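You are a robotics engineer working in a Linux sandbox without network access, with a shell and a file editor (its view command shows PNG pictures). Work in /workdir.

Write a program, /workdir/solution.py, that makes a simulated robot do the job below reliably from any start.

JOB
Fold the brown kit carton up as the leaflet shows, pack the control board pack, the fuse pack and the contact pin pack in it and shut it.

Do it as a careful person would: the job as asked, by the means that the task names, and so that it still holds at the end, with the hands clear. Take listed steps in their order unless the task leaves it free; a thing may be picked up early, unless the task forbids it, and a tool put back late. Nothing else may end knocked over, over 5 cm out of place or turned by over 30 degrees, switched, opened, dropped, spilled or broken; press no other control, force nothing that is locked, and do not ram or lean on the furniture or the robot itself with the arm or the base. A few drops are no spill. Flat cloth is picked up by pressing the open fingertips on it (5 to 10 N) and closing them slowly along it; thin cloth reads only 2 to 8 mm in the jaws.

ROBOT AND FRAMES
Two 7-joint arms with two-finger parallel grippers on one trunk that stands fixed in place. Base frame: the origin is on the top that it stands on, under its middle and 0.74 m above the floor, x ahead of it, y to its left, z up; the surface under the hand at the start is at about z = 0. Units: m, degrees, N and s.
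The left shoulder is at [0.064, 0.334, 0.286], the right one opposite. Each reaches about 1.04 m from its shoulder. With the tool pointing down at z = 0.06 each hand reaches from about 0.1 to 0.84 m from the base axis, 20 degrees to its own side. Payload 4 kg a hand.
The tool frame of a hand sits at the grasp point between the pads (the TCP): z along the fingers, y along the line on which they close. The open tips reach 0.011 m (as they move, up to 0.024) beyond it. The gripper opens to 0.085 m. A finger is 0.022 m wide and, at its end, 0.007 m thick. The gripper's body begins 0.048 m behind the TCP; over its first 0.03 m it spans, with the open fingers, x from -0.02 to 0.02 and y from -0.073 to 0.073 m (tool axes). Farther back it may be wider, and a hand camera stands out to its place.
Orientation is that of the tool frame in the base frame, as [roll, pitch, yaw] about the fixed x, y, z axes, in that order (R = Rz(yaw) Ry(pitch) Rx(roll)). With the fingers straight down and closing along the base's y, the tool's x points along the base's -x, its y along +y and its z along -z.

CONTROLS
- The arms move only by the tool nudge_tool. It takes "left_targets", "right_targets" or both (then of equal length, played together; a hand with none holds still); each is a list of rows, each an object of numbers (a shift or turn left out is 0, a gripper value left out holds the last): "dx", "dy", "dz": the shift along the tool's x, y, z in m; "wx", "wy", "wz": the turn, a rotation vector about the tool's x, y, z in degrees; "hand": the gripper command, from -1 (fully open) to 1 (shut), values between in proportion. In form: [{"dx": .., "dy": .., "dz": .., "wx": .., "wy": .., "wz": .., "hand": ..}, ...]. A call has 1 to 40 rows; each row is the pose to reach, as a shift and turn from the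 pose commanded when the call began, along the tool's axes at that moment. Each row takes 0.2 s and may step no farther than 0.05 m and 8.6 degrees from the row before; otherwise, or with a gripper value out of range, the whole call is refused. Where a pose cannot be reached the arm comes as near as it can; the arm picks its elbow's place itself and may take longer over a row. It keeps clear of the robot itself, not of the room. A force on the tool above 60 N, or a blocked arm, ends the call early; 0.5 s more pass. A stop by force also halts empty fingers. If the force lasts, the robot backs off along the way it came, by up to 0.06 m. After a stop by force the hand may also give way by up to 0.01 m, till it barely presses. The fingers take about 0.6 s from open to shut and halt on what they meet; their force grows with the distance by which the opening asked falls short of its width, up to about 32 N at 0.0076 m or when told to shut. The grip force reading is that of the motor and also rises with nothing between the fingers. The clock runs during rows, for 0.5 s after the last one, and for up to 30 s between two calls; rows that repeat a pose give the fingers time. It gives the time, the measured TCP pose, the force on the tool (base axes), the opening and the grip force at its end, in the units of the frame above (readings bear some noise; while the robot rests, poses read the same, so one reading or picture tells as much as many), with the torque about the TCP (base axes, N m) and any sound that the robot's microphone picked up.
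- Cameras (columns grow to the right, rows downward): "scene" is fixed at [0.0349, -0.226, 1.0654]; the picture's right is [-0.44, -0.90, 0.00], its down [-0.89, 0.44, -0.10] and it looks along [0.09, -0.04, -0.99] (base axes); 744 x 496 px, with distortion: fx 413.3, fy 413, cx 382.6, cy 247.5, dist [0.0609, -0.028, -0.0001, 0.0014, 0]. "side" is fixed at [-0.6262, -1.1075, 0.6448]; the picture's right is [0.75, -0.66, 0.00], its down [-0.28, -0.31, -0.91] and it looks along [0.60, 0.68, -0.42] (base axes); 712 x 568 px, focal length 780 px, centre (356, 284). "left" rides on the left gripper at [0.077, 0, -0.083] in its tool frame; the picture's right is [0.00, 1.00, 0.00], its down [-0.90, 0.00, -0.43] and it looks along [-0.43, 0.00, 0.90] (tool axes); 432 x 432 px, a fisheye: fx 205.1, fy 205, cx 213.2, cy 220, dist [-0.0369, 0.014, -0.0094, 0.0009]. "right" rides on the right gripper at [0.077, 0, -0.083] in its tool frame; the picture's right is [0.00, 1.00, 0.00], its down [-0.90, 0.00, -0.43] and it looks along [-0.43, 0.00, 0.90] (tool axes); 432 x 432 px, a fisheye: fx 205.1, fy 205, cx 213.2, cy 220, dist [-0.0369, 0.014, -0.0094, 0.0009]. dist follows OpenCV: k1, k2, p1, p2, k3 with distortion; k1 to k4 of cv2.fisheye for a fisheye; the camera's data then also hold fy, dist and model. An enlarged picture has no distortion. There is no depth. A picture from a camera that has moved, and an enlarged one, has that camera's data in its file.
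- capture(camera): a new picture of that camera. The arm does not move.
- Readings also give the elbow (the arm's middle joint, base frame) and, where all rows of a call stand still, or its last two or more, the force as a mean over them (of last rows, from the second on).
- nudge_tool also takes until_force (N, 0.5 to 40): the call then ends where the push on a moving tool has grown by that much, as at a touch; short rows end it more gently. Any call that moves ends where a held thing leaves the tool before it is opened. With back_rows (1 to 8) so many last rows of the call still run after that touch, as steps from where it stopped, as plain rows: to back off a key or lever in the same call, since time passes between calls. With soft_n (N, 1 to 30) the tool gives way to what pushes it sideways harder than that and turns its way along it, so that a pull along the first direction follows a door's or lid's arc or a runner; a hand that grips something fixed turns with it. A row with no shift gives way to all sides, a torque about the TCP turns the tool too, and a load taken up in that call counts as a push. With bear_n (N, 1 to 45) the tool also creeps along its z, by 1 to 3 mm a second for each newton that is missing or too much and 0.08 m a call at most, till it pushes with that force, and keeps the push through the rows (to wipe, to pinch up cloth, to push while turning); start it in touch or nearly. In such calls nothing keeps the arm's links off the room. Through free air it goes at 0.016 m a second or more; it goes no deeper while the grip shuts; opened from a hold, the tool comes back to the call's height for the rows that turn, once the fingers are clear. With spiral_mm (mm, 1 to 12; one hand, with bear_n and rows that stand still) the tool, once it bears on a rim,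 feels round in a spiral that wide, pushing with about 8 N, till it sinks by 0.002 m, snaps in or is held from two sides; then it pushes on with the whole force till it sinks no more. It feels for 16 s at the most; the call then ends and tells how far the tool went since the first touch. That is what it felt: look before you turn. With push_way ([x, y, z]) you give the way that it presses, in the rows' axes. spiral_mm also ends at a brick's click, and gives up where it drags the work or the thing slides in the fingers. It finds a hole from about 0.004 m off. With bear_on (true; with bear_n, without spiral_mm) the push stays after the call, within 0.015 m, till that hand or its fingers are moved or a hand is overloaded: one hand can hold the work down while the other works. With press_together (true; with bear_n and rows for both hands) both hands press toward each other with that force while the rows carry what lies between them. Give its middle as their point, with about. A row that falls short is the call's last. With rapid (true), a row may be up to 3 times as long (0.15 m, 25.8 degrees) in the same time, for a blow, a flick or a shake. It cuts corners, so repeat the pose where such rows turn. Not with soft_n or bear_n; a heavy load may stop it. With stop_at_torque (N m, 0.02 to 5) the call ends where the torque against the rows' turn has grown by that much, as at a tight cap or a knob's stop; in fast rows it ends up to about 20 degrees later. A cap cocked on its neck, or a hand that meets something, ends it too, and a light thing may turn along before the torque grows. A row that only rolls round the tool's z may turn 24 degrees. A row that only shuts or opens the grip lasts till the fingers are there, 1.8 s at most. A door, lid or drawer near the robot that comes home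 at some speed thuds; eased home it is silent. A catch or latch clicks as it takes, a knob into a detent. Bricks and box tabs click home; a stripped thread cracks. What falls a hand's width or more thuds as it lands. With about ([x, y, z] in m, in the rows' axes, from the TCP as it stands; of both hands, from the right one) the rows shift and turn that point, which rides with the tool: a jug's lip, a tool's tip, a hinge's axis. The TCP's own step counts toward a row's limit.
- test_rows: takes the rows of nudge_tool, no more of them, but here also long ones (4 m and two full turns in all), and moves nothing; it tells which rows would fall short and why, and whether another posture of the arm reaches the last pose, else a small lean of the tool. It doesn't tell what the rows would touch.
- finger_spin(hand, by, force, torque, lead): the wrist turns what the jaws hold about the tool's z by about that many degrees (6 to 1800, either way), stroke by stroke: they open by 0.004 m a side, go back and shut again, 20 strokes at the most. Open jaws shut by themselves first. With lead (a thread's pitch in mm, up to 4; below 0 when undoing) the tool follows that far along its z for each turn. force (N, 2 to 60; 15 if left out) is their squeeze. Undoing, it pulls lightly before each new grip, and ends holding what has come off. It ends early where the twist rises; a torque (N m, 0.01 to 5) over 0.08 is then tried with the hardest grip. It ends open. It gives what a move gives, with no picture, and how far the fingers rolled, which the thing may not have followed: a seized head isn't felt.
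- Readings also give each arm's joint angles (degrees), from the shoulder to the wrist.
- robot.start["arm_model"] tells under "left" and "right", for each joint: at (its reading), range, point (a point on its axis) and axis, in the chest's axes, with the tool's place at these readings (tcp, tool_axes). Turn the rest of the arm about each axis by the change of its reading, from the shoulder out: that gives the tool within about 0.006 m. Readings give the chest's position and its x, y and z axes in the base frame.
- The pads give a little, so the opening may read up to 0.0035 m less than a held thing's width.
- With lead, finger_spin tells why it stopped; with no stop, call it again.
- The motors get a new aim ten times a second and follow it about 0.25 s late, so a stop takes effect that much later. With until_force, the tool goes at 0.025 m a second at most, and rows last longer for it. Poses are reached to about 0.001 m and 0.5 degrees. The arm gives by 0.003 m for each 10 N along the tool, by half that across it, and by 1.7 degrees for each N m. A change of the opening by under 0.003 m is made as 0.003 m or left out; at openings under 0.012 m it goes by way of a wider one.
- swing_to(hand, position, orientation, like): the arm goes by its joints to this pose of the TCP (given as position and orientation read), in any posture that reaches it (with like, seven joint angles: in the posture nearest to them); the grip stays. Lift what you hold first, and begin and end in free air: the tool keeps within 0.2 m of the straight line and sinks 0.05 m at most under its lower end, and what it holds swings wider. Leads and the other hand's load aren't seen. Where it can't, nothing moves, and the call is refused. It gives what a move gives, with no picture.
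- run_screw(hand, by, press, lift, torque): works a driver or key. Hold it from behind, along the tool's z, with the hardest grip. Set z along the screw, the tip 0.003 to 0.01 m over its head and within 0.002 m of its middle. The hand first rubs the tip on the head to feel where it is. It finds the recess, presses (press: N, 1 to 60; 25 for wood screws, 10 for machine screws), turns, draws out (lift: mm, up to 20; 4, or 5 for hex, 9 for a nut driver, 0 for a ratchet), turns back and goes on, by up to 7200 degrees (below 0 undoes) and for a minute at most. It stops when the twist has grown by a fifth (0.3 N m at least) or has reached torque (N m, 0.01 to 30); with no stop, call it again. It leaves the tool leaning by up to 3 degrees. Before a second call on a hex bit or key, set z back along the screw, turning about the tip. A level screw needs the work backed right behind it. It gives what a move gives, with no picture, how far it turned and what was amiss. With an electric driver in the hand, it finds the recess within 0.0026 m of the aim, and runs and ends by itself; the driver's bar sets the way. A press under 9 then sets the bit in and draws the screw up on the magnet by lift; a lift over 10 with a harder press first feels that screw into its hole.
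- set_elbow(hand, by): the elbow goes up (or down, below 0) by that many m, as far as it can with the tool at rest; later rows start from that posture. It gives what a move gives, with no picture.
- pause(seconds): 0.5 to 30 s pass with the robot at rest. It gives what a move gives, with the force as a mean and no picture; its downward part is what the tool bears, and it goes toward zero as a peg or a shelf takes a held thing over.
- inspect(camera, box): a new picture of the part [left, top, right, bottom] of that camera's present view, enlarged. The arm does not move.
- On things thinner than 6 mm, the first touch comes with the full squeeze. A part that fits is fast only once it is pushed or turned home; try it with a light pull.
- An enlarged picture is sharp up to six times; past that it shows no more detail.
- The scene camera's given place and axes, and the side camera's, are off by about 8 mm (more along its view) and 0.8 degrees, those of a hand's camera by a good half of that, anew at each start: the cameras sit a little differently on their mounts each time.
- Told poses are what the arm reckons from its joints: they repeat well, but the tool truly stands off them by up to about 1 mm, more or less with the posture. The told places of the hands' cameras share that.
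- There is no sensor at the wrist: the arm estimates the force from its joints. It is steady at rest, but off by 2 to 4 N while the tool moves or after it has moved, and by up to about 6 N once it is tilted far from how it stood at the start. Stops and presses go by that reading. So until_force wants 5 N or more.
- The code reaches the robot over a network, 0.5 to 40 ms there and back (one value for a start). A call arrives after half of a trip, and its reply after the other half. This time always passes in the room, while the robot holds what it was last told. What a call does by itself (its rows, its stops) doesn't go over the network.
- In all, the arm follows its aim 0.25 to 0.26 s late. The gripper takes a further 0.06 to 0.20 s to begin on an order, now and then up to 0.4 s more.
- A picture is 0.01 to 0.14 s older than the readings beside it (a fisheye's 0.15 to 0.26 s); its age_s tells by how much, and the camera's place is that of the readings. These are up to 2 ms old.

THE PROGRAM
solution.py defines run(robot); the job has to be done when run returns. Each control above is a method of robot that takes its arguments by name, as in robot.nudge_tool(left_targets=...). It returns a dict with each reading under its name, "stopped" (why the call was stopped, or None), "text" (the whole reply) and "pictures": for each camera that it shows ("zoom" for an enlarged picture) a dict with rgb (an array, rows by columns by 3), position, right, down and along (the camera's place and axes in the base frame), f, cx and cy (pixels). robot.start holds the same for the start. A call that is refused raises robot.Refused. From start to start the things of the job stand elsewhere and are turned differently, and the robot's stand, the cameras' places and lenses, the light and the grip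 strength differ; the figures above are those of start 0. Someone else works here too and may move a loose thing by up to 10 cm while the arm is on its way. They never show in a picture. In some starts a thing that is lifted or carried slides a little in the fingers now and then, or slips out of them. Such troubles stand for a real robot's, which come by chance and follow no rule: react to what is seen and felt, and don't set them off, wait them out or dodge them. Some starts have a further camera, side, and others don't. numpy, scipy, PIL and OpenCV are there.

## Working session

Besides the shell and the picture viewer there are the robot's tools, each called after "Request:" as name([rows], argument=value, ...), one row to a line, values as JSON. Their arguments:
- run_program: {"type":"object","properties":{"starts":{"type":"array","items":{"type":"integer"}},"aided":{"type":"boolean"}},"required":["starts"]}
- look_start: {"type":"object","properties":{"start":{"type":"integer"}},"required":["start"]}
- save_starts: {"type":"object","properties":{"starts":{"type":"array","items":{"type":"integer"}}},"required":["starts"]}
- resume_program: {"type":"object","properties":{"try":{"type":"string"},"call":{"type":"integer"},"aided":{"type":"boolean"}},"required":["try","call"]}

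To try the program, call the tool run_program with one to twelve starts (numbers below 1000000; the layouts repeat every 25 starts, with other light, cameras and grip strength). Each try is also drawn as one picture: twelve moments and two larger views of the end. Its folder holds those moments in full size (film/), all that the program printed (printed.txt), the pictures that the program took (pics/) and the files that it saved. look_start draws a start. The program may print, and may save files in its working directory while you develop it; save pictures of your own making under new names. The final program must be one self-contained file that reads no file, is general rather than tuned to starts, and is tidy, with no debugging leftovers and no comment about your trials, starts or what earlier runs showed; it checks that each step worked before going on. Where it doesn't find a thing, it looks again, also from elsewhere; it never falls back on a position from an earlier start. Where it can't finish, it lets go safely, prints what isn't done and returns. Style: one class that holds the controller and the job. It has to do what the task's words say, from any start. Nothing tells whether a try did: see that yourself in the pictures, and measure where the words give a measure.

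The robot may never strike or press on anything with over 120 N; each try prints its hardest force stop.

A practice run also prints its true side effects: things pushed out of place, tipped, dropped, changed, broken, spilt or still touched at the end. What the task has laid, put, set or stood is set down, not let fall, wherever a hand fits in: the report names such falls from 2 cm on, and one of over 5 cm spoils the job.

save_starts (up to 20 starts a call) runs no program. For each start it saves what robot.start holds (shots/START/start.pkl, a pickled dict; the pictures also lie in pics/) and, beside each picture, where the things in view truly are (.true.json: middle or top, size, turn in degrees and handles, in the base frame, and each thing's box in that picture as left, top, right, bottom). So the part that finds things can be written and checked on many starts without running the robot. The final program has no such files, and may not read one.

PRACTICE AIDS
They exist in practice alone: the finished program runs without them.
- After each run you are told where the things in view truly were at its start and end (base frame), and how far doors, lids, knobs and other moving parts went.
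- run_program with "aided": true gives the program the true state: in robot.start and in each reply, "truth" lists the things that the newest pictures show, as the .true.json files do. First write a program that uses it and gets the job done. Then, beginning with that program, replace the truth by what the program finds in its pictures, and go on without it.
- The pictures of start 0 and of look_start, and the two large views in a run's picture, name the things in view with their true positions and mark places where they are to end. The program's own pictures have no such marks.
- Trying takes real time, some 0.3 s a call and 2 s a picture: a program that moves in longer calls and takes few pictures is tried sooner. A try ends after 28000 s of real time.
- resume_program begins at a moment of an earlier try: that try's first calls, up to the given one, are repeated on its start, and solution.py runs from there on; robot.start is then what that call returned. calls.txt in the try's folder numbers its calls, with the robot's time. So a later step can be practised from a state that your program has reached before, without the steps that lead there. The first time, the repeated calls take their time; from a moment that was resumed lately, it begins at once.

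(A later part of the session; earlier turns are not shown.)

```bash
cd /workdir/dev; head -c 29000 p3_job.py
```

```text
    # ------------------------------------------------------------------ the carton's frame

    def at(self, u, v, height=CARD / 2):
        return apply(self.carton, (u, v, height - CARD / 2))

    @property
    def across(self):
        return self.carton[:3, 0]

    @property
    def lengthwise(self):
        return self.carton[:3, 1]

    def crease(self, name, offset=0.0):
        """A point of a panel's crease, the way outward and the way up from it when unfolded."""
        panel = PANELS[name]
        pose = self.carton @ panel_pose(panel.parent, self.angles)
        return apply(pose, panel.crease + offset * np.abs(np.cross(panel.way, UP))), pose[:3, :3] @ panel.way, pose[:3, 2]

    def closings(self):
        return self.across, -self.across, self.lengthwise, -self.lengthwise

    def slanted(self, axes, degrees):
        """These tool axes with the wrist leaning across the carton, to its far side."""
        return turn(np.cross(UP, self.across), degrees) @ axes

    # ------------------------------------------------------------------ pinning the carton down

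    def pins(self, *spots):
        """Shut fingertips bear on the flat card at one of these spots (u, v, cost), if the table is under it."""
        moves, spots = [], [spot for spot in spots if self.inland[cells(self.at(*spot[:2]))] > 0.02]
        leans = [np.zeros(3)] + [size * turn(UP, bearing) @ self.across for size in (16, 30) for bearing in range(0, 360, 45)]
        for closing, lean in product(self.closings(), leans):
            axes = tool_axes(closing, lean)
            for (u, v, cost), hand in product(spots, HANDS):
                down = tip_at(self.at(u, v, CARD) - tip_corner(axes, -UP), axes)
                moves.append(Move(hand, [moved(down, 0.085 * UP), down], cost + (np.linalg.norm(lean) / 45) ** 2, (u, v, 0.014)))
        return moves

    def rim_pins(self, places):
        """The fingertips, leaning outward, bear on the outer edge of the rim and leave the opening free."""
        moves, out = [], -self.lengthwise
        for u, hand, closing, lean, slant in product(places, HANDS, self.closings()[:2], (28, 36), (0, 14, 26)):
            axes = self.slanted(tool_axes(closing, lean * out), slant)
            down = self.corner_at(self.at(u, -0.072, 0.0555 + FINGER_THICK * abs(axes[2, 1])), axes)
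            moves.append(Move(hand, [moved(down, 0.05 * UP), down], (slant / 25) ** 2 - lean / 50, (u, -0.078, 0.008)))
        return moves

    def corner_at(self, point, axes):
        """Shut fingertips that lean out over the front wall, with the middle of their upper edge at this point."""
        edge = max((FINGER_WIDTH / 2 * axes[:, 0], FINGER_THICK * axes[:, 1]), key=lambda half: abs(unit(half) @ self.lengthwise))
        return tip_at(point - edge * np.sign(edge @ self.lengthwise), axes)

    def pin(self, move):
        """Feels for the card, then bears on it by aiming so much below it."""
        hand, down, depth = move.hand, self.corrected(move.steps[-1]), move.tag[2]
        self.play({hand: [moved(down, 0.016 * UP)]}, 0.025)
        self.pinning = (hand, move.tag)
        met = self.play({hand: [moved(down, -0.006 * UP)]}, 0.005, until_force=32)
        early = self.lag(hand)[2] - 0.006
        if not (met and abs(early) < 0.0045 and self.play({hand: [moved(down, (early - depth) * UP)]}, 0.005)
                and self.lag(hand)[2] > depth / 2):
            self.unpin()
            raise Stuck("a fingertip did not come down on the card")

    def unpin(self):
        if self.pinning:
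            hand, self.pinning = self.pinning[0], None
            self.rise(hand)

    def rise(self, hand, height=0.09):
        now = self.aim[hand]
        self.play({hand: [moved(now, max(0.015, height - tip_of(now)[2]) * UP)]}, 0.025)

    def pair(self, fold, without=()):
        """The best way for both arms to make a fold: (cost, the working arm's plan, the pinning arm's plan).

        There is no plan for the pinning arm if it can stay as it is.
        """
        best = (np.inf, None, None)
        for work in fold.works(fold.name) if self.mount_gap(apply(self.carton, self.swept(fold.after))) > 0 else ():
            self.update_obstacles((*without, *work.moving))
            moves = [move._replace(cost=move.cost * (1 + 2 * self.setbacks)) for move in work.moves]
            plans = [plan for plan in self.plans(moves) if plan.cost < best[0] - 0.5]
            self.update_obstacles(without)
            if plans and self.pinning and any(self.pinning[1] == pin.tag for pin in work.pins):
                holder = self.balls_now(self.pinning[0])
                cost, plan = self.best_beside(plans, OTHER[self.pinning[0]], [holder], best[0])
                if plan and self.clearance(holder, 0.005, work.by_rim) > 0:
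                    best = (cost, plan, None)
            if plans and best[0] > plans[0].cost + 1:
                hands = {OTHER[plan.move.hand] for plan in plans}
                fresh = self.best_pair(plans, self.plans([pin for pin in work.pins if pin.hand in hands], 0.005, work.by_rim))
                best = fresh if fresh[0] < best[0] - 0.5 else best
        self.update_obstacles()
        return best

    def stage(self, plan, pin):
        """Pins the carton and brings the other hand to the start of its move. Tells whether all is ready for it."""
        self.planned = self.carton
        if pin:
            self.unpin()
            self.take_up(pin, plan)
            self.track()
            if apart(self.carton, self.planned) > 0.015:
                return False
            self.pin(pin.move)
        elif not self.travel(plan.move.hand, plan.joints[0], plan.move.steps[0].width):
            return False
        self.track()
        return bool(self.pinning) and apart(self.carton, self.planned) < 0.015

    def corrected(self, step):
        """A planned step, moved along with what the carton has moved since."""
        return Step(self.carton @ np.linalg.inv(self.planned) @ step.pose, step.width)

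    def perform(self, hand, strokes, shift=0.0):
        for stroke in strokes:
            self.do(hand, Stroke(*stroke), shift)

    def do(self, hand, stroke, shift=0.0):
        if not self.play({hand: [moved(self.corrected(step), shift) for step in stroke.steps]}, stroke.pace):
            raise Stuck("a hand was stopped on its way")
        if stroke.hold:
            self.note(self.robot.pause(seconds=stroke.hold))

    # ------------------------------------------------------------------ folding a panel that lies flat

    def nose_at(self, point, out, axes):
        """The shut fingertips with their lower front edge at this point, facing against `out`."""
        corner = tip_corner(axes, -out - UP)
        return tip_at(point - corner - UP * (tip_corner(axes, -UP)[2] - corner[2]), axes)

    def lift_grips(self, out, fair_lean=20):
        """Ways to hold the shut fingers against a cut edge, with what each costs."""
        along = np.cross(out, UP)
        for sign, lean in product((1, -1), (4, 14, 24)):
            yield tool_axes(sign * along, -lean * out), (lean / fair_lean) ** 2
            for slant in (0, -10, 10):
                yield tool_axes(sign * out, slant * along - lean * out), (lean / fair_lean) ** 2 + 3 + abs(slant) / 10

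    def lift_strokes(self, crease, out, length, axes, gap=0.009):
        """The fingertips bear on a panel's cut edge and lift it a little by friction; then they bear on it anew."""
        def nose(radius, degrees):
            return self.nose_at(crease + turn(np.cross(out, UP), degrees) @ (radius * out - 0.002 * UP), out, axes)

        down, touch = nose(length + gap, 0), nose(length - 0.008, 0)
        short = [nose(length - 0.009, a) for a in np.linspace(5, 31, 6)]
        return [([moved(down, 0.09 * UP), moved(down, 0.012 * UP)], 0.025), ([down, touch], 0.005), (short, 0.006, 3),
                ([moved(short[-1], 0.024 * out), moved(down, 0.008 * UP), down, nose(length - 0.005, 0)], 0.008)]

    def lift(self, name, move):
        """Plays a move that begins with lift strokes. A flat panel's edge is found by feel, and must come along."""
        hand, (approach, touch, short, again, *rest) = move.hand, move.tag
        out = self.carton[:3, :3] @ PANELS[name].way
        self.perform(hand, [approach])
        if self.angles.get(name, 0) > 12:
            return self.perform(hand, [(again.steps[2:], again.pace), *rest])
        self.perform(hand, [(touch.steps[:1], 0.005)], -0.0025 * UP)
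        ground = self.lag(hand)[2] - 0.003 if self.lag(hand)[2] > 0.001 else 0.0
        for wanted, height in ((0.0055, 0), (0.006, 0.0013), (0.0065, -0.0005), (0.005, 0.002), (0.0075, 0.0005)):
            shift = (ground + height) * UP
            self.perform(hand, [touch], shift)
            for _ in range(3):
                missing = wanted - self.lag(hand) @ out
                if abs(missing) < 0.001:
                    break
                shift = shift - 1.2 * missing * out
                self.perform(hand, [(touch.steps[-1:], 0.005)], shift)
            self.perform(hand, [short], shift)
            if self.lag(hand) @ out > 0.0025:
                return self.perform(hand, [again, *rest], shift)
            self.perform(hand, [(again.steps[:2], 0.02)], shift)
        self.rise(hand)
        raise Stuck("the edge of a panel does not come up")

    def flat_work(self, name, length, angle, offset, spots):
        """Shut fingers carry a panel past upright and hold it there, so that it springs back to where it is wanted."""
        moves = []
        crease, out, up = self.crease(name, offset)
        points = [crease + turn(np.cross(out, up), a) @ ((length - 0.009) * out - CARD / 2 * up)
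                  for a in np.linspace(6, angle, int(angle / 6))]
        for axes, cost in self.lift_grips(out):
            arc = [self.nose_at(point, out, axes) for point in points]
            back = arc[:int(len(arc) * 0.45):-2]
            strokes = self.lift_strokes(crease, out, length, axes) + [(arc, 0.008, 6), (back + [moved(back[-1], 0.06 * UP)], 0.02)]
            moves += [move_of(hand, strokes, 5 * abs(offset) + cost) for hand in HANDS]
        return Work(moves, self.pins(*spots), [other for other in PANELS if name in (other, PANELS[other].parent)])

    def side_works(self, name):
        sign = PANELS[name].way[0]
        return (self.flat_work(name, 0.048, 162, v, [(-sign * 0.02, v, 0), (-sign * 0.06, v, 0)]) for v in (0, -0.045, 0.045))

    def wing_works(self, name):
        u = -PANELS[name].way[0] * 0.05
        return [self.flat_work(name, 0.040, 167, 0, [(u, 0.21, 0), (u, 0.18, 1), (u, 0.24, 1)])]

    def flap_works(self, name):
        return (self.flat_work(name, 0.0394, 102, u, [(u, 0.05, 0), (u, 0.15, 0), (u, 0, 0.3)]) for u in (0, -0.04, 0.04))

    # ------------------------------------------------------------------ the ears

    def ear_works(self, name):
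        """Shut fingers sweep an ear round its upright crease, well past square, with their knuckles above the walls.

        Near square they rise and draw toward the crease, which keeps the ear's corner out of the slots in the floor.
        """
        moves, sweep = [], np.linspace(-56, 145, 21)
        places = np.column_stack([sweep, np.interp(sweep, (-56, 60, 112, 145), (0.02, 0.014, 0.018, 0.012)),
                                  np.interp(sweep, (-56, 0, 55, 112, 145), (0.042, 0.047, 0.046, 0.034, 0.042))])
        crease, out, up = self.crease(name)
        inward, side = unit(up * (1, 1, 0)), self.crease(PANELS[name].parent)[0]
        hinge = side + out * (out @ (crease - side)) - 0.0012 * inward
        leans = [np.zeros(3), 12 * inward, 12 * out, 22 * inward, 14 * (inward + out)]
        for closing, lean in product(self.closings(), leans):
            if abs(closing @ inward) > 0.7 and lean @ inward < 10:      # the fingers' backs would push the side wall over
                continue
            axes = tool_axes(closing, lean)
            knuckle = 0.02 * abs(axes[2, 1]) + 0.012 * abs(axes[2, 0]) + 0.041 * (1 + axes[2, 2])

            def against(degrees, height, reach=0.042):
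                fold = turn(np.cross(out, inward), degrees)
                push, height = fold @ inward, height + knuckle
                overhang = max(0.0, push @ axes[:, 2] / axes[2, 2]) * (0.046 - height)
                return tip_at(hinge + height * UP + reach * fold @ out - (CARD / 2 + overhang + tip_corner(axes, push) @ push) * push, axes)

            arc = [against(*place) for place in places]
            back = [against(*pair) for pair in np.linspace((130, 0.011), (70, 0.006), 5)]
            strokes = [([moved(arc[0], 0.08 * UP), arc[0]], 0.025), (arc, 0.015, 5), (back + [moved(back[-1], 0.08 * UP)], 0.02)]
            moves += [move_of(hand, strokes, (np.linalg.norm(lean) / 16) ** 2) for hand in HANDS]
        return [Work(moves, self.pins(*((u, v, 0) for u in (-0.03, 0.03) for v in (-0.045, 0.045)), (0, 0.1, 0.2), (0, -0.1, 0.2)))]

    # ------------------------------------------------------------------ the front wall

    def front_pins(self):
        """A pin on the floor keeps the blank from buckling up."""
        return self.pins((0, 0, 0), (0, 0.045, 0.2), (0, 0.09, 1.5), (0, 0.15, 2))

    def inner_wall(self, wall, roll):
        """With the front wall and the roll at these angles: the inner wall's outer face at its crease,
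        the way along it and the way out of it."""
        rim = np.interp(roll, (0, 20, 110, 180), (0, 10, 20, 65))
        pose = self.carton @ panel_pose("inner", {"front": wall, "rim": rim, "inner": roll - rim})
        return apply(pose, PANELS["inner"].crease - CARD / 2 * UP), -pose[:3, 1], -pose[:3, 2]

    def bend_works(self, _):
        """Shut fingers bend the inner wall's own crease. They bear toward it all the way, which spares the rim's."""
        moves, out = [], -self.lengthwise
        for hand, (axes, cost) in product(HANDS, self.lift_grips(out, 11)):
            arc = []
            for roll in np.linspace(14, 120, 21):
                crease, along, normal = self.inner_wall(0, roll)
                below = np.interp(roll, (45, 100, 135), (0.008, 0.014, 0.018))
                arc.append(self.nose_at(crease + 0.04 * along + below * (axes[:, 2] if normal @ axes[:, 2] > 0 else -along), out, axes))
            back = arc[-2:8:-2]
            moves.append(move_of(hand, self.lift_strokes(self.at(0, -0.128), out, 0.0482, axes)
                                 + [(arc, 0.008, 2), (back + [moved(back[-1], 0.01 * out + 0.05 * UP)], 0.015)], cost))
        return [Work(moves, self.front_pins(), FRONT)]

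    def pinch_works(self, _):
        """One open finger stands the inner wall up. Then the hand grips it, presses its crease on the table and bends it on."""
        moves, out, crease = [], -self.lengthwise, self.at(0, -0.131)
        for hand, sign, slant in product(HANDS, (1, -1), (0, -12, 12)):
            axes = tool_axes(sign * out, slant * self.across)

            def behind(degrees):
                return tip_at(crease + turn(np.cross(out, UP), degrees) @ (0.046 * out) - 0.028 * out - 0.011 * UP, axes, 0.06)

            def gripping(degrees, reach, width=0.0):
                fold = turn(np.cross(out, UP), degrees - 90)
                return tip_at(crease + fold @ (reach * UP), fold @ axes, width)

            start = moved(behind(24), 0.008 * out)
            moves.append(move_of(hand, [
                ([moved(start, 0.07 * UP), start], 0.025), ([behind(a) for a in np.linspace(24, 84, 9)], 0.008),
                ([gripping(90, 0.028, 0.012)], 0.007), ([gripping(90, 0.028)], 0.01), ([gripping(90, 0.021), gripping(117, 0.014)], 0.003),
                ([gripping(117, 0.004)], 0.0006, 1), ([gripping(98, 0.02), gripping(80, 0.022)], 0.005), ([gripping(80, 0.022, 0.04)], 0.01),
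                ([gripping(80, 0.09, 0.04)], 0.02)], (slant / 12) ** 2))
        return [Work(moves, self.front_pins(), FRONT)]

    def front_works(self, _):
        """Shut fingers lift the front wall by the corner that the bent inner wall makes, and stand it up against the ears."""
        moves = []
        crease, out, up = self.crease("front")
        points = [crease + turn(np.cross(out, up), a) @ (np.interp(a, (30, 80), (0.047, 0.038)) * out - CARD / 2 * up)
                  for a in np.linspace(6, 90, 15)]
        for hand, (axes, cost) in product(HANDS, self.lift_grips(out)):
            arc = [self.nose_at(point, out, axes) for point in points]
            back = arc[:5:-2]
            moves.append(move_of(hand, self.lift_strokes(crease, out, 0.056, axes, 0.045) + [
                (arc, 0.008, 5), (back + [moved(back[-1], 0.02 * out), moved(back[-1], 0.02 * out + 0.07 * UP)], 0.02)], cost))
        return [Work(moves, self.front_pins(), FRONT)]

    def roll_works(self, _):
        """The shut fingertips bear on the inner wall close to its crease, draw the front wall upright by it and roll it
        over the ears. Then their knuckle bears on the rim while they push the wall home, so that its tabs enter the slots."""
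        moves, out = [], -self.lengthwise
        rest = np.clip(self.angles["rim"] + self.angles["inner"], 70, 105)
        rising = np.linspace((min(self.angles["front"], 55) - 12, rest - 8, 0.012), (90, rest + 27, 0.014), 8)
        path = [*rising[:-1], *np.linspace(rising[-1], (90, 135, 0.028), 5)[:-1], *np.linspace((90, 135, 0.028), (90, 172, 0.036), 6)]
        for hand, sign, slant in product(HANDS, (1, -1), (0, -10, 10)):
            def leaning(degrees):
                return turn(np.cross(out, UP), degrees) @ tool_axes(sign * out, slant * self.across)

            def tips(*places):
                return [tip_at(self.at(0, v, height), leaning(lean)) for lean, v, height in places]

            arc, axes = [], leaning(4)
            for wall, roll, reach in path:
                crease, along, normal = self.inner_wall(wall, roll)
                back = 0.004 * (normal + axes[:, 2]) + 0.0075 * np.clip(normal @ axes[:, 1] / 0.4, -1, 1) * axes[:, 1]
                arc.append(tip_at(crease + reach * along + back, axes))
            moves.append(move_of(hand, [
                ([moved(arc[0], 0.05 * UP), arc[0]], 0.025), (arc[:8], 0.006), (arc[8:], 0.005),
                (tips((4, -0.060, 0.015), (4, -0.065, 0.014), (4, -0.065, 0.001), (8, -0.068, 0.001), (8, -0.068, -0.004)), 0.003),
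                (tips((8, -0.068, 0), (14, -0.074, 0)), 0.002), (tips((14, -0.074, -0.01)), 0.003),
                (tips((8, -0.062, 0.008), (8, -0.05, 0.022), (4, -0.05, 0.062), (0, -0.069, 0.062)), 0.02),
                (tips((0, -0.069, 0.035)), 0.005), (tips((0, -0.069, 0.1)), 0.02)], (slant / 12) ** 2))
        return [Work(moves, self.front_pins(), FRONT)]

    def roll(self, _, move):
        """The rim gives slowly, so the knuckle bears on it longer and harder until the tabs click."""
        hand, (*rolling, slide, press, clear, seat, away) = move.hand, move.tag
        self.sounds.clear()
        self.perform(hand, rolling)
        for farther, deeper in product((0, 0.003), (0, 0.002, 0.004, 0.006)):
            if not self.sounds and (not deeper or np.linalg.norm(self.state[hand + "_force"]) < 49):
                self.perform(hand, [slide] * (not deeper) + [(press.steps, press.pace, 2)], -farther * self.lengthwise - deeper * UP)
        if self.sounds:
            return self.perform(hand, [clear, seat, away])
        self.perform(hand, [clear, away])
        raise Stuck("the tabs of the front wall do not click into their slots")

    # ------------------------------------------------------------------ the back wall and the lid

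    def lid_works(self, _):
        """A hand pinches a wing and swings back wall and lid up in one piece, leaning away from the flap as it goes."""
        moves, out, path = [], self.lengthwise, np.linspace((self.angles["back"], self.angles["lid"]), (94, 0), 16)
        flaps = [apply(self.carton @ panel_pose("flap", {**self.angles, "back": back, "lid": lid}), SURFACES["flap"]) for back, lid in path]
        for side, hand, sign, first, last in product((1, -1), HANDS, (1, -1), (20, 0, -20), (-48, -60)):
            def holding(back, lid, width=0.0):
                axes = tool_axes(sign * self.across, np.interp(back, (0, 95), (first, last)) * out)
                pose = self.carton @ panel_pose("lid", {"back": back, "lid": lid})
                return tip_at(apply(pose, (side * 0.086, 0.182, 0.026)) + 0.012 * axes[:, 2], axes, width)

            down, arc, free = holding(*path[0], 0.03), [holding(*pair) for pair in path], holding(84, 0, 0.02)
            if min(hand_gap([step], flap) for step, flap in zip(arc[::3], flaps[::3])) > 0.007:
                moves.append(move_of(hand, [
                    ([moved(down, 0.07 * UP), down], 0.025), (arc[:1], 0.01), (arc[1:], 0.015, 5), ([holding(84, 0)], 0.02),
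                    ([free], 0.01), ([moved(free, -0.05 * free.pose[:3, 2])], 0.025)], 1.5 - (first + 48) / 50 - (last + 48) / 40))
        raised = self.carton_points(angles={**self.angles, "back": 96, "lid": 4}, without=[name for name in PANELS if name not in LID[1:]])
        on_floor = self.pins(*((u, v, 0) for u in (-0.05, 0, 0.05) for v in (-0.04, -0.015)))
        return [Work(moves, [pin for pin in on_floor if hand_gap(pin.steps[-1:], raised) > 0.008], LID),
                Work(moves, self.rim_pins((0, -0.045, 0.045)), LID, True)]

    def shut_work(self, u):
        """One open finger carries the lid over, drawing it forward, which keeps the back wall up.
        Then the hand slides back till its other finger stands behind the back wall, and presses the lid home."""
        moves, out, now = [], self.lengthwise, (self.angles["back"], self.angles["lid"])

        def on_lid(back, lid, reach):
            pose = self.carton @ panel_pose("lid", {"back": back, "lid": lid})
            return apply(pose, PANELS["lid"].crease + (u, reach, -CARD / 2)), pose[:3, 2]

        for hand, sign, slant in product(HANDS, (1, -1), (0, 13, 24)):
            def leaning(degrees):
                return self.slanted(tool_axes(sign * out, degrees * out), slant)

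            def pressing(lid, reach, lean, back=90):
                point, push = on_lid(back, lid, reach)
                return tip_at(point - open_tip(leaning(lean), -out, push), leaning(lean), WIDE)

            def caging(lid, lean, gap=0.0):
                step, along = pressing(lid, 0.08, lean), on_lid(90, lid, 1)[0] - on_lid(90, lid, 0)[0]
                rear = tip_of(step) + WIDE / 2 * sign * step.pose[:3, 1] - self.at(0, 0.0785 + gap)
                return moved(step, -along * (rear @ out) / (along @ out))

            axes = leaning(19)
            if sum(now) < 75:
                over = [tip_at(on_lid(back, lid, 0.1446)[0] + below * axes[:, 2] + (WIDE / 2 + 0.0115) * sign * axes[:, 1], axes, WIDE)
                        for back, lid, below in np.linspace((now[0] - 10, now[1], 0.034), (84, 8, 0.026), 7)]
                over = [moved(step, max(0.0, 0.024 - tip_of(step)[2]) * UP) for step in over]
                over += [pressing(lid, 0.115, 19) for lid in (15, 25, 35, 43, 50)]
            else:
                back, lid = np.minimum(now, (85, 50))
                places = [*np.linspace((lid, 0.006, 19, back - 8), (lid, 0.012, 19, 90), 4), *np.linspace((lid, 0.03, 19, 90), (max(50, lid + 5), 0.115, 19, 90), 7)]
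                over = [pressing(*place) for place in places]
            start = moved(over[0], 0.02 * out)
            moves.append(move_of(hand, [
                ([moved(start, 0.06 * UP), start], 0.025), (over, 0.012), ([pressing(lid, 0.115, 19) for lid in (58, 65)], 0.012),
                ([caging(65, 19, 0.009), caging(65, 31, 0.009), caging(64, 31)], 0.006),
                ([caging(68, 29), caging(73, 27), caging(78, 24)], 0.004), ([moved(caging(83, 22), -0.003 * out)], 0.003),
                ([moved(step, -0.005 * out) for step in (caging(87, 19), caging(91.5, 17))], 0.004, 4),
                ([moved(caging(86, 17), height * UP) for height in (0, 0.08)], 0.008)], (slant / 20) ** 2 + 8 * abs(u)))
        return Work(moves, self.rim_pins((u,)), LID, True)

    def shut_works(self, _):
        return (self.shut_work(u) for u in (0.03, 0, 0.045))

    def tuck_steps(self, u, pinning, farther):
        """The pinning hand leaves the rim, folds the flap in with the edge of its fingertips, goes down with it
        and draws back. It goes a little farther than the flap, since both hands give."""
        lean = np.degrees(np.arctan2(pinning[:, 2] @ self.lengthwise, -pinning[2, 2]))
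        axes = turn(np.cross(UP, self.lengthwise), lean - 13) @ pinning

        def on_flap(lid, flap, reach, beyond):
            pose = self.carton @ panel_pose("flap", {"back": 90, "lid": lid, "flap": flap})
            return self.corner_at(apply(pose, PANELS["flap"].crease + (u, reach, -CARD / 2)) + beyond * self.lengthwise, axes)

        arc = [on_flap(*place) for place in np.linspace((64, self.angles["flap"] - 8, 0.033, 0), (64, 102, 0.025, farther), 10)]
        down = [on_flap(lid, 102, reach, farther) for lid, reach in ((68, 0.024), (73, 0.023), (78, 0.021))]
        return ([self.corner_at(self.at(u, -0.082, 0.058), pinning), self.corner_at(self.at(u, -0.108, 0.075), pinning)],
                [self.corner_at(self.at(u, -0.102, 0.118), axes), moved(arc[0], -0.008 * axes[:, 2])], arc, down,
                [moved(down[-1], -0.02 * self.lengthwise + 0.004 * UP), moved(down[-1], -0.05 * self.lengthwise + 0.05 * UP)])

    def shut(self, _, move):
        """Once the carton is free, the finger behind it pushes it on a little, and so is sure to hold the back wall up.
        If the lid resists, it is let up again and the flap is folded in farther."""
        hand, (approach, over, down, cage, lower, enter, press, away) = move.hand, move.tag
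        other, (u, _, _) = self.pinning
        for strokes in ([approach, over], [down]):
            self.perform(hand, strokes)
            if self.lag(hand)[2] > 0.005:
                self.perform(hand, [(over.steps[:-4:-1], over.pace)])
                raise Stuck("a wing of the lid does not go in")
        self.perform(hand, [cage])
        self.pinning, pinning = None, self.aim[other].pose[:3, :3]
        self.play({other: self.tuck_steps(u, pinning, 0)[0]}, 0.015)
        for farther in (0.005, 0.008, 0.011):
            self.carton = shifted(self.carton, *(-0.005 * self.lengthwise[:2]), 0)
            _, reach, fold, follow, back = self.tuck_steps(u, pinning, farther)
            self.perform(hand, [(cage.steps[-1:], 0.004)])
            if (self.play({other: reach}, 0.015) and self.play({other: fold}, 0.004)
                    and self.play({hand: [self.corrected(step) for step in lower.steps], other: follow}, 0.004)
                    and self.play({other: back}, 0.01) and self.lag(hand)[2] < 0.003):
                self.perform(hand, [enter])
                if self.lag(hand)[2] < 0.004:
                    return self.perform(hand, [press, away])
        raise Stuck("the flap does not go in behind the front wall")

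    # ------------------------------------------------------------------ making room

    def drag_moves(self, goal):
        """The open fingertips bear on a flat panel and take the carton along to the goal.

        They can turn it only while it slides, so on a short way they rub it to and fro.
        """
        rubs = int((0.012 * abs(turn_between(self.carton, goal)) - np.linalg.norm((goal - self.carton)[:2, 3])) / 0.036 + 0.8)
        poses = poses_between(self.carton, goal, max(5, 2 * rubs + 1))
        if rubs > 0:
            poses = [shifted(pose, *(0.018 * np.sin(k * np.pi / 2) * pose[:2, 1]), 0) for k, pose in enumerate(poses)]
        spots, height = [(0, 0.03, self.across, 0.1), (0, -0.03, self.across, 0.2)], CARD
        if self.angles["back"] < 5:
            spots += [(0, 0.1, self.across, 0), (0, 0.2, self.lengthwise, 0.3)]
            spots += [(u, 0.02, self.lengthwise, 0.3) for u in (-0.04, 0.04)]
            spots += [(0, v, self.across, 0.3) for v in (0.17, 0.22) if self.angles["near wing"] < 5]
        elif self.angles["lid"] > 80:
            spots, height = [(0, 0.04, self.across, 0)], 0.0495
        moves, card = [], self.carton_points()
        for (u, v, way, cost), sign, lean in product(spots, (1, -1), (0, -14, 14, -28, 28)):
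            axes = tool_axes(sign * way, lean * np.cross(way, UP))
            down = np.linalg.inv(self.carton) @ tip_at(self.at(u, v, height + FINGER_WIDTH / 2 * abs(axes[2, 0])), axes, WIDE).pose
            path = [Step(pose @ down, WIDE) for pose in poses]
            if (self.inland[cells([apply(step.pose, (0, y, 0)) for step in path for y in (-0.046, 0.046)])].min() > 0.005
                    and hand_gap([moved(path[0], rise * UP) for rise in (0, 0.025, 0.05)], card[card[:, 2] > height + 0.007]) > 0.006):
                moves += [Move(hand, [moved(path[0
```

```bash
cd /workdir/dev; tail -c +29001 p3_job.py | head -c 29000
```

```text
], 0.08 * UP), *path, moved(path[-1], 0.08 * UP)], cost + (lean / 25) ** 2, goal) for hand in HANDS]
        return moves

    def drag(self, goal):
        """One pull toward the goal, or as much of the way as a hand can follow. The card lags behind the fingers."""
        self.unpin()
        self.planned, parts = self.carton, [toward(self.carton, goal, share) for share in (1.15, 0.75, 0.4)]
        self.update_obstacles(without=(*PANELS, *self.packed))
        plan = next((plans[0] for part in parts if (plans := self.lone_plans(self.drag_moves(part), 0.005))), None)
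        self.update_obstacles()
        if not plan:
            raise Stuck("no hand can draw the carton to where there is room")
        self.make_way(plan)
        self.take_up(plan)
        self.track()
        if apart(self.carton, self.planned) > 0.012:
            return
        hand, (_, *path, _) = plan.move.hand, plan.move.steps
        self.play({hand: [moved(path[0], 0.008 * UP)]}, 0.025)
        sink = 0.003
        for _ in range(3):
            self.play({hand: [moved(path[0], -sink * UP)]}, 0.004)
            missing = 0.003 - self.lag(hand)[2]
            if abs(missing) < 0.0008:
                break
            sink += missing
        self.play({hand: [moved(step, -sink * UP) for step in path]}, 0.008)
        self.play({hand: [tip_at(tip_of(path[-1]) + height * UP, path[-1].pose[:3, :3], width)
                          for height, width in ((0.008, WIDE), (0.012, 0.055), (0.08, 0.055))]}, 0.015)
        self.carton = toward(self.carton, plan.move.tag, 0.8)
        self.track()

    def swept(self, after):
        """Points of the carton, in its own frame, at several moments of a fold that leaves these angles."""
        return np.concatenate([self.carton_points(np.eye(4), angles={
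            **self.angles, **{name: (1 - k) * self.angles[name] + k * angle for name, angle in after.items()}}) for k in (0, 0.4, 0.7, 1)])

    def mount_gap(self, points):
        """How far those of the points that are off the table keep from the robot's fixed parts."""
        points, mounts = points[(points[:, 2] > 0.02) & (points[:, 0] < 0.15)], self.mounts[self.mounts[:, 2] < 0.2]
        return (np.linalg.norm(points[:, None] - mounts[:, :3], axis=-1) - mounts[:, 3]).min(initial=1)

    def room(self, poses):
        """How far the carton keeps, at each of these poses, from the things that have to stay and from the robot."""
        shape, things = self.carton_points(np.eye(4)), distance_to(np.concatenate([apply(self.leaflet, LEAFLET_BASE), self.clutter]))
        return np.array([min(things[cells(points)].min(), self.mount_gap(points) + 0.01) for points in (apply(pose, shape) for pose in poses)])

    def first_stop(self, start, goal):
        """The goal if the carton can be slid straight to it, or else the corner of a way with two legs; None if it cannot get there."""
        sideways = (goal - start)[1, 3]
        stops = [goal, shifted(goal, 0, -sideways, 0), shifted(start, 0, sideways, 0)]
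        rooms = self.room([pose for stop in stops for leg in ((start, stop), (stop, goal)) for pose in poses_between(*leg, 9)]).reshape(3, -1)
        best = (np.minimum(rooms.min(1), 0.02) - (0, 0.003, 0.003)).argmax()
        return stops[best] if rooms[best].min() > min(0.007, rooms[0, 0] - 0.004) else None

    def stations(self, after):
        """The poses that leave room for a fold, and how unhandy each is."""
        side, shape, swept = np.sign(self.lengthwise[1]), self.carton_points(np.eye(4))[::2], self.swept(after)
        mounts = self.mounts[self.mounts[:, 2] < 0.03]

        def cost(pose):
            into_mounts = (mounts[:, 3] - np.linalg.norm(apply(pose, shape)[:, None, :2] - mounts[:, :2], axis=-1)).max()
            return (30 * abs(pose[0, 3] - 0.24) + 8 * abs(side * pose[1, 3] + 0.075) + 4 * abs(pose[1, 0])
                    + 20 * max(0.0, into_mounts) + 5 * apart(pose, self.carton) - 0.5 * (pose is self.carton))

        grid = [frame(turn(UP, yaw) @ np.diag([1, side, 1]), (x, side * y, CARD / 2))
                for x, y, yaw in product(np.arange(0.09, 0.29, 0.015), np.arange(-0.195, 0.17, 0.04), (0, -12, 12))]
        poses = [pose for pose, room in zip(grid, self.room(grid))
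                 if self.inland[cells(pose[:3, 3])] > 0.055 and room > 0.009 and self.mount_gap(apply(pose, swept)) > 0.008]
        poses += [self.carton] * bool(self.mount_gap(apply(self.carton, swept)) > 0)
        return poses, np.array([cost(pose) for pose in poses])

    def station_for(self, fold):
        """The handiest pose in which the arms can make the fold, once the packs are out of the way."""
        here, pinning, best = self.carton, self.pinning, (np.inf, None)
        poses, costs = self.stations(fold.after)
        places, self.pinning = np.reshape(poses, (-1, 4, 4))[:, :2, 3], None
        for tried in range(min(60, len(poses))):
            k = costs.argmin()
            self.carton, costs[k] = poses[k], np.inf
            costs += 1.5 * np.exp(-(((places - places[k]) / (0.02, 0.06)) ** 2).sum(1))
            if self.first_stop(here, self.carton) is not None:
                best = min(best, (self.pair(fold, tuple(self.packs))[0], self.carton), key=lambda pair: pair[0])
            if best[0] < FAIR + tried / 6:
                break
        self.carton, self.pinning = here, pinning
        self.update_obstacles()
        if best[1] is None:
            raise Stuck("there is no place where both hands reach the carton")
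        return best[1]

    def slide_to(self, goal):
        """Sets the packs that are in the way aside, and slides the carton to the goal."""
        for _ in range(7):
            stop = self.first_stop(self.carton, goal)
            stop = goal if stop is None else stop
            swept = np.concatenate([self.carton_points(pose) for pose in poses_between(self.carton, stop, 8)])
            for name in list(self.packs):
                if cKDTree(swept[:, :2]).query(self.pack_points(name)[:, :2])[0].min() < 0.05:
                    self.set_aside(name, swept)
            if apart(self.carton, goal) < 0.008:
                return
            self.drag(stop)

    def make_room(self, fold):
        """Brings the carton to where the arms can make the fold, unless it lies there. Gives the two arms' plans."""
        cost, plan, pin = self.pair(fold)
        for limit in (FAIR + 1, FAIR + 8, np.inf):
            if cost < limit:
                break
            self.slide_to(self.station_for(fold))
            cost, plan, pin = self.pair(fold)
        if plan is None:
            raise Stuck("the two hands cannot both reach the carton")
        return plan, pin

    # ------------------------------------------------------------------ the leaflet

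    def leaflet_moves(self, goal):
        """A hand pinches the top corner on its own side, with its wrist out to that side and off the wall, and slides the leaflet."""
        moves, down = [], unit(LEAFLET[1] - LEAFLET[2])
        for (hand, corner), sign, degrees in product(zip(HANDS, LEAFLET[2:]), (1, -1), (45, 65, 85)):
            inward = unit(corner * (0, -1, 0))
            closing = np.cross(down, inward)
            along = turn(closing, degrees) @ down
            axes = np.column_stack([np.cross(sign * closing, along), sign * closing, along])

            def at_corner(pose, depth, width):
                return Step(pose @ tip_at(corner + 0.014 * (down + inward) + depth * along, axes).pose, width)

            moves.append(move_of(hand, [
                ([at_corner(self.leaflet, depth, 0.04) for depth in (-0.07, 0.016)], 0.01), ([at_corner(self.leaflet, 0.016, 0.0)], 0.01),
                ([at_corner(pose, 0.016, 0.0) for pose in poses_between(self.leaflet, goal, 5)], 0.005),
                ([at_corner(goal, 0.016, 0.03)], 0.01), ([at_corner(goal, -0.07, 0.03)], 0.01)],
                -10 * np.linalg.norm(apply(goal, corner) - apply(self.leaflet, corner))))
        return moves

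    def slide_leaflet(self, goal):
        """Slides the leaflet toward the goal, in several pulls if a hand cannot follow all the way."""
        self.unpin()
        for _ in range(4):
            self.update_obstacles(without=("leaflet",))
            plans = next(filter(None, (self.plans(self.leaflet_moves(toward(self.leaflet, goal, share))) for share in (1, 0.8, 0.6))), None)
            self.update_obstacles()
            if not plans or apart(self.leaflet, goal, 0.21) < 0.024:
                break
            self.make_way(plans[0])
            self.take_up(plans[0])
            self.planned, last = self.carton, self.leaflet
            self.perform(plans[0].move.hand, plans[0].move.tag)
            self.leaflet = goal
            self.update_obstacles()
            self.track_leaflet(last)

    def set_leaflet_back(self):
        """Slides the leaflet back to the wall if it stands in the arms' working space."""
        back, offset = self.wall
        middle = apply(self.leaflet, (LEAFLET_DEPTH / 2, 0, 0))
        goal = frame(np.column_stack([back, np.cross(UP, back), UP]), middle + (offset - 0.022 - LEAFLET_DEPTH - middle @ back) * back)
        if back[0] > 0 and apart(self.leaflet, goal) > 0.06:
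            self.slide_leaflet(goal)

    def restore_leaflet(self):
        """Draws the shut carton out of the leaflet's place, and slides the leaflet back into it."""
        if apart(self.leaflet, self.leaflet_home) < 0.015:
            return
        place = distance_to(apply(self.leaflet_home, LEAFLET_BASE))
        free = [pose for pose in self.stations({})[0] if place[cells(self.carton_points(pose))].min() > 0.004]
        self.slide_to(min(free, key=partial(apart, self.carton), default=self.carton))
        carton = distance_to(self.carton_points())
        way = [pose for pose in poses_between(self.leaflet, self.leaflet_home, 20) if carton[cells(apply(pose, LEAFLET_BASE))].min() > 0.004]
        self.slide_leaflet(way[-1] if way else self.leaflet)
        if apart(self.leaflet, self.leaflet_home) > 0.04:
            raise Stuck("the leaflet does not get back to its place")

    # ------------------------------------------------------------------ the packs

    def grasp_moves(self, name, poses, grips, spare):
        """A hand comes down round a pack that lies at one of the poses (pose, cost).

        A grip is (hand, the pack's axis to close along, its sign, lean).
        """
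        moves = []
        for (pose, cost), grip in product(poses, grips):
            hand, axis, sign, lean = grip
            closing = sign * pose[:3, axis]
            axes = tool_axes(closing, lean * np.cross(closing, UP))
            width = PACKS[name].size[axis]
            tip = pose[:3, 3] + (0.004 + FINGER_WIDTH / 2 * abs(axes[2, 0])) * UP + 0.004 * axes[:, 2] * (1, 1, 0)
            down = Step(tip_at(tip, axes, width).pose, min(WIDE, width + spare))
            moves.append(Move(hand, [moved(down, 0.1 * UP), moved(down, 0.05 * UP), down], cost + (lean / 25) ** 2, (grip, pose)))
        return moves

    def take_moves(self, name, grips):
        return self.grasp_moves(name, [(self.packs[name], 0)], grips, 0.007 if self.in_carton(self.packs[name]) else 0.022)

    def put_plans(self, name, poses, grips):
        poses = [(shifted(pose, 0, 0, half), cost) for pose, cost in poses for half in (0, 180)]
        return self.lone_plans(self.grasp_moves(name, poses, grips, 0.007))

    def carry_plans(self, name, poses, axes):
        """The best way for one hand to take a pack up and to set it down at one of the poses; None if there is none."""
        self.update_obstacles(without=(name,))
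        takes = self.lone_plans(self.take_moves(name, product(HANDS, axes, (1, -1), (0, -16, 16, -32, 32, -44, 44))), 0.008)
        takes = {plan.move.tag[0]: plan for plan in takes[::-1]}
        pairs = [(takes[put.move.tag[0]], put) for put in self.put_plans(name, poses, list(takes))]
        self.update_obstacles()
        return min(pairs, default=None, key=lambda pair: pair[0].cost + pair[1].cost + 0.1 * abs(pair[0].joints[0, 6] - pair[1].joints[0, 6]))

    def pick(self, name, take):
        """Takes a pack up. Tells whether it lay where it had been seen and is in the fingers."""
        grip, seen = take.move.tag
        hand, width = grip[0], PACKS[name].size[grip[1]]
        self.unpin()
        self.make_way(take)
        self.take_up(take)
        if not self.find_pack(name, self.look(hand)) or apart(self.packs[name], seen, 0.05) > 0.012:
            return False
        above, _, down = self.take_moves(name, [grip])[0].steps
        self.play({hand: [above, moved(down, 0.028 * UP)]}, 0.03)
        if self.play({hand: [down]}, 0.008, until_force=12):
            self.grip(hand, width - 0.009)
            if abs(self.measured(hand).width - width + 0.001) < 0.004:
                self.carrying = hand
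                del self.packs[name]
                self.update_obstacles()
            else:
                self.grip(hand, down.width)
        self.play({hand: [Step(above.pose, self.aim[hand].width)]}, 0.02)
        return self.holds()

    def holds(self):
        """Tells whether a pack is still in the fingers."""
        if self.carrying and self.measured(self.carrying).width < self.aim[self.carrying].width + 0.003:
            self.carrying = None
        return bool(self.carrying)

    def hover(self, put):
        """Carries the pack to above its place. Tells whether it is still held."""
        self.make_way(put)
        self.take_up(put._replace(move=put.move._replace(steps=[self.aim[put.move.hand]])))
        return self.holds()

    def set_down(self, hand, down, leeway=0.06):
        """Lowers the pack till it stands and lets it go, unless it meets something more than `leeway` too early."""
        shut = self.aim[hand].width
        self.play({hand: [Step(moved(down, 0.06 * UP).pose, shut)]}, 0.02)
        self.play({hand: [Step(moved(down, -0.002 * UP).pose, shut)]}, 0.005, until_force=10)
        if (self.measured(hand).pose - down.pose)[2, 3] < leeway:
            self.carrying = None
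            self.grip(hand, down.width)
        self.rise(hand, 0.11)

    def set_aside(self, name, swept):
        """Carries a pack to a bare place near by, outside the area in which the carton is moved and worked on."""
        axes = [axis for axis in (0, 1) if PACKS[name].size[axis] < WIDE - 0.015]
        for _ in range(4):
            across, along = MAP[..., 0], MAP[..., 1] * np.sign(self.lengthwise[1])
            unused = ~((across > 0.03) & (across < 0.43) & (along > -0.38) & (along < 0.32))
            unused[cells(np.concatenate([swept, *(self.pack_points(other) for other in self.packs if other != name)]))] = False
            room = np.minimum(np.minimum(self.open, self.inland) + 0.015, distance_in(unused))[::6, ::6]
            spots = MAP[::6, ::6][room > 0.065]
            to_arm = np.min([np.linalg.norm(spots[:, :2] - arm["points"][0, :2], axis=1) for arm in self.arms.values()], axis=0)
            costs = (2 * np.linalg.norm(spots - self.packs[name][:3, 3], axis=1) + 40 * np.clip(0.09 - room[room > 0.065], 0, None)
                     + 30 * np.clip(0.26 - to_arm, 0, None) + 20 * np.clip(np.abs(spots[:, 0] - 0.22) - 0.13, 0, None)
                     + 20 * np.clip(0.4 - np.abs(spots[:, 1]), 0, None) + 1.2 * (spots @ self.lengthwise > 0))
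            batches = np.array_split(np.argsort(costs), 1 + len(costs) // 12)
            plans = next(filter(None, (self.carry_plans(name, [(on_table(*spots[k, :2], yaw), costs[k]) for k in batch for yaw in (0, 90)], axes)
                                       for batch in batches)), None)
            if not plans:
                raise Stuck(f"no hand can set the {name} aside")
            take, put = plans
            if self.pick(name, take) and self.hover(put):
                self.set_down(put.move.hand, put.move.steps[-1])
                self.packs[name] = put.move.tag[1]
                if self.find_pack(name, self.look(put.move.hand)):
                    return self.update_obstacles()
            self.seek_pack(name)
        raise Stuck(f"the {name} cannot be set aside")

    def place_of(self, name):
        pack = PACKS[name]
        length = self.across if pack.across else self.lengthwise
        return frame(np.column_stack([length, np.cross(UP, length), UP]), self.at(*pack.place, CARD))

    def places_for(self, name):
        """A pack's place, and others close by that may leave the fingers more room; with what each costs."""
        return [(shifted(self.place_of(name), x, y, 0), 600 * abs(x + y)) for x, y in ((0, 0), (0.004, 0), (-0.004, 0), (0, 0.003), (0, -0.003))]

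    def carry_in(self, name):
        """Carries a pack to its place in the carton. Tells whether it was set down and is seen there."""
        plans = self.carry_plans(name, self.places_for(name), [0 if PACKS[name].across else 1])
        if not plans:
            if apart(self.packs[name], self.place_of(name), 0.03) > 0.012:
                self.set_aside(name, self.carton_points())
            return False
        (take, put), hand, self.planned = plans, plans[0].move.hand, self.carton
        if not self.pick(name, take):
            return False
        while put and self.hover(put):
            self.track()
            if apart(self.carton, self.planned) < 0.015:
                self.set_down(hand, self.corrected(put.move.steps[-1]), 0.014)
                if not self.holds():
                    self.packs[name] = self.place_of(name)
                    return self.find_pack(name, self.look(hand))
                break
            put, self.planned = next(iter(self.put_plans(name, self.places_for(name), [take.move.tag[0]])), None), self.carton
        if self.holds() and self.hover(take):
            self.set_down(hand, take.move.steps[-1])
        return False

    def pack(self, name):
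        """Packs a pack, and sets it right if it has landed too far from its place."""
        if name not in self.packs:
            self.seek_pack(name)
        for allowed in (0.006, 0.006, 0.008, 0.01, 0.012, 0.012, 0.012):
            if not self.carry_in(name):
                self.seek_pack(name)
            if apart(self.packs[name], self.place_of(name), 0.03) < allowed:
                self.packed[name] = np.linalg.inv(self.carton) @ self.packs.pop(name)
                return self.update_obstacles()
        raise Stuck(f"the {name} does not get to its place")

    # ------------------------------------------------------------------ the job

    def folds(self):
        """The folds in their order; the last one shuts the carton."""
        def plain(_, move):
            self.perform(move.hand, move.tag)

        sides = [Fold(f"{end} side", self.side_works, self.lift, {f"{end} side": 89, f"{end} front ear": -32, f"{end} back ear": -32}, 78)
                 for end in ("far", "near")]
        ears = [Fold(f"{end} {which} ear", self.ear_works, plain, {f"{end} {which} ear": 85}, 55)
                for end, which in product(("far", "near"), ("front", "back"))]
        return [*sides, *ears,
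                Fold("inner", self.bend_works, self.lift, {"inner": 42, "rim": 6}, 24),
                Fold("inner", self.pinch_works, plain, {"inner": 63, "rim": 4}, 45),
                Fold("front", self.front_works, self.lift, {"front": 45}, 25),
                Fold("rim", self.roll_works, self.roll, {"front": 90, "rim": 85, "inner": 95, "far side": 89, "near side": 89,
                                                         "far front ear": 90, "near front ear": 90}, 0),
                Fold("flap", self.flap_works, self.lift, {"flap": 50}, 30),
                *(Fold(f"{end} wing", self.wing_works, self.lift, {f"{end} wing": 93}, 80) for end in ("near", "far")),
                Fold("back", self.lid_works, plain, {"back": 37, "lid": -4}, 25),
                Fold("lid", self.shut_works, self.shut, {"lid": 91, "back": 88, "flap": 91}, 80)]

    def make(self, fold):
        """Makes a fold and looks at it; makes it again if it has not taken, or if the carton slid away under the hand."""
        trouble, may_slide = "the carton does not stay in its place", fold.name in (*FRONT, *LID[:2])
        for _ in range(6):
            plan, pin = self.make_room(fold)
            before, finished = self.angles, False
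            try:
                if not self.stage(plan, pin):
                    self.unpin()
                    continue
                staged = self.carton
                fold.play(fold.name, plan.move)
                self.angles, finished, trouble = {**self.angles, **fold.after}, True, f"the {fold.name} does not stay folded"
            except Stuck as reason:
                trouble = str(reason)
                if self.aim[plan.move.hand].width < plan.move.steps[0].width:
                    self.grip(plan.move.hand, 0.025)
                self.hands_off()
            self.track(folded=[name for name, angle in fold.after.items() if name in (fold.name, "lid") or abs(angle - before[name]) > 12])
            if finished and self.angles[fold.name] >= fold.least and self.angles["lid"] > -30:
                if may_slide or apart(self.carton, staged) < 0.008:
                    self.setbacks = 0
                    return
                may_slide = True
                self.unpin()
            self.setbacks += 1
        raise Stuck(trouble)

    def hands_off(self):
        """Sets down what is carried, and takes both hands up off the work."""
        if self.holds():
            now = self.measured(self.carrying)
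            self.set_down(self.carrying, moved(Step(now.pose, now.width + 0.012), (0.004 - tip_of(now)[2]) * UP), np.inf)
        rise = max(0.015, 0.1 - min(tip_of(self.aim[hand])[2] for hand in HANDS))
        if not self.play({hand: [moved(self.aim[hand], rise * UP)] for hand in HANDS}):
            for hand in HANDS:
                self.rise(hand)
        self.pinning = None

    def run(self):
        *folds, shutting = self.folds()
        steps = [("finding the carton", self.survey), ("making room at the leaflet", self.set_leaflet_back),
                 ("laying the blank out", lambda: self.slide_to(self.station_for(folds[0])))]
        steps += [(f"folding the {fold.name}", partial(self.make, fold)) for fold in folds]
        steps += [("making room to shut the carton", partial(self.make_room, shutting))]
        steps += [(f"packing the {name}", partial(self.pack, name)) for name in PACKS]
        steps += [("shutting the carton", partial(self.make, shutting)), ("putting the leaflet back", self.restore_leaflet)]
        try:
            while steps:
                steps[0][1]()
                steps.pop(0)
        except (Stuck, self.robot.Refused) as reason:
            print(f"Stopped, since {reason}. Not done: {', '.join(dict(steps))}.")
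        self.hands_off()
```

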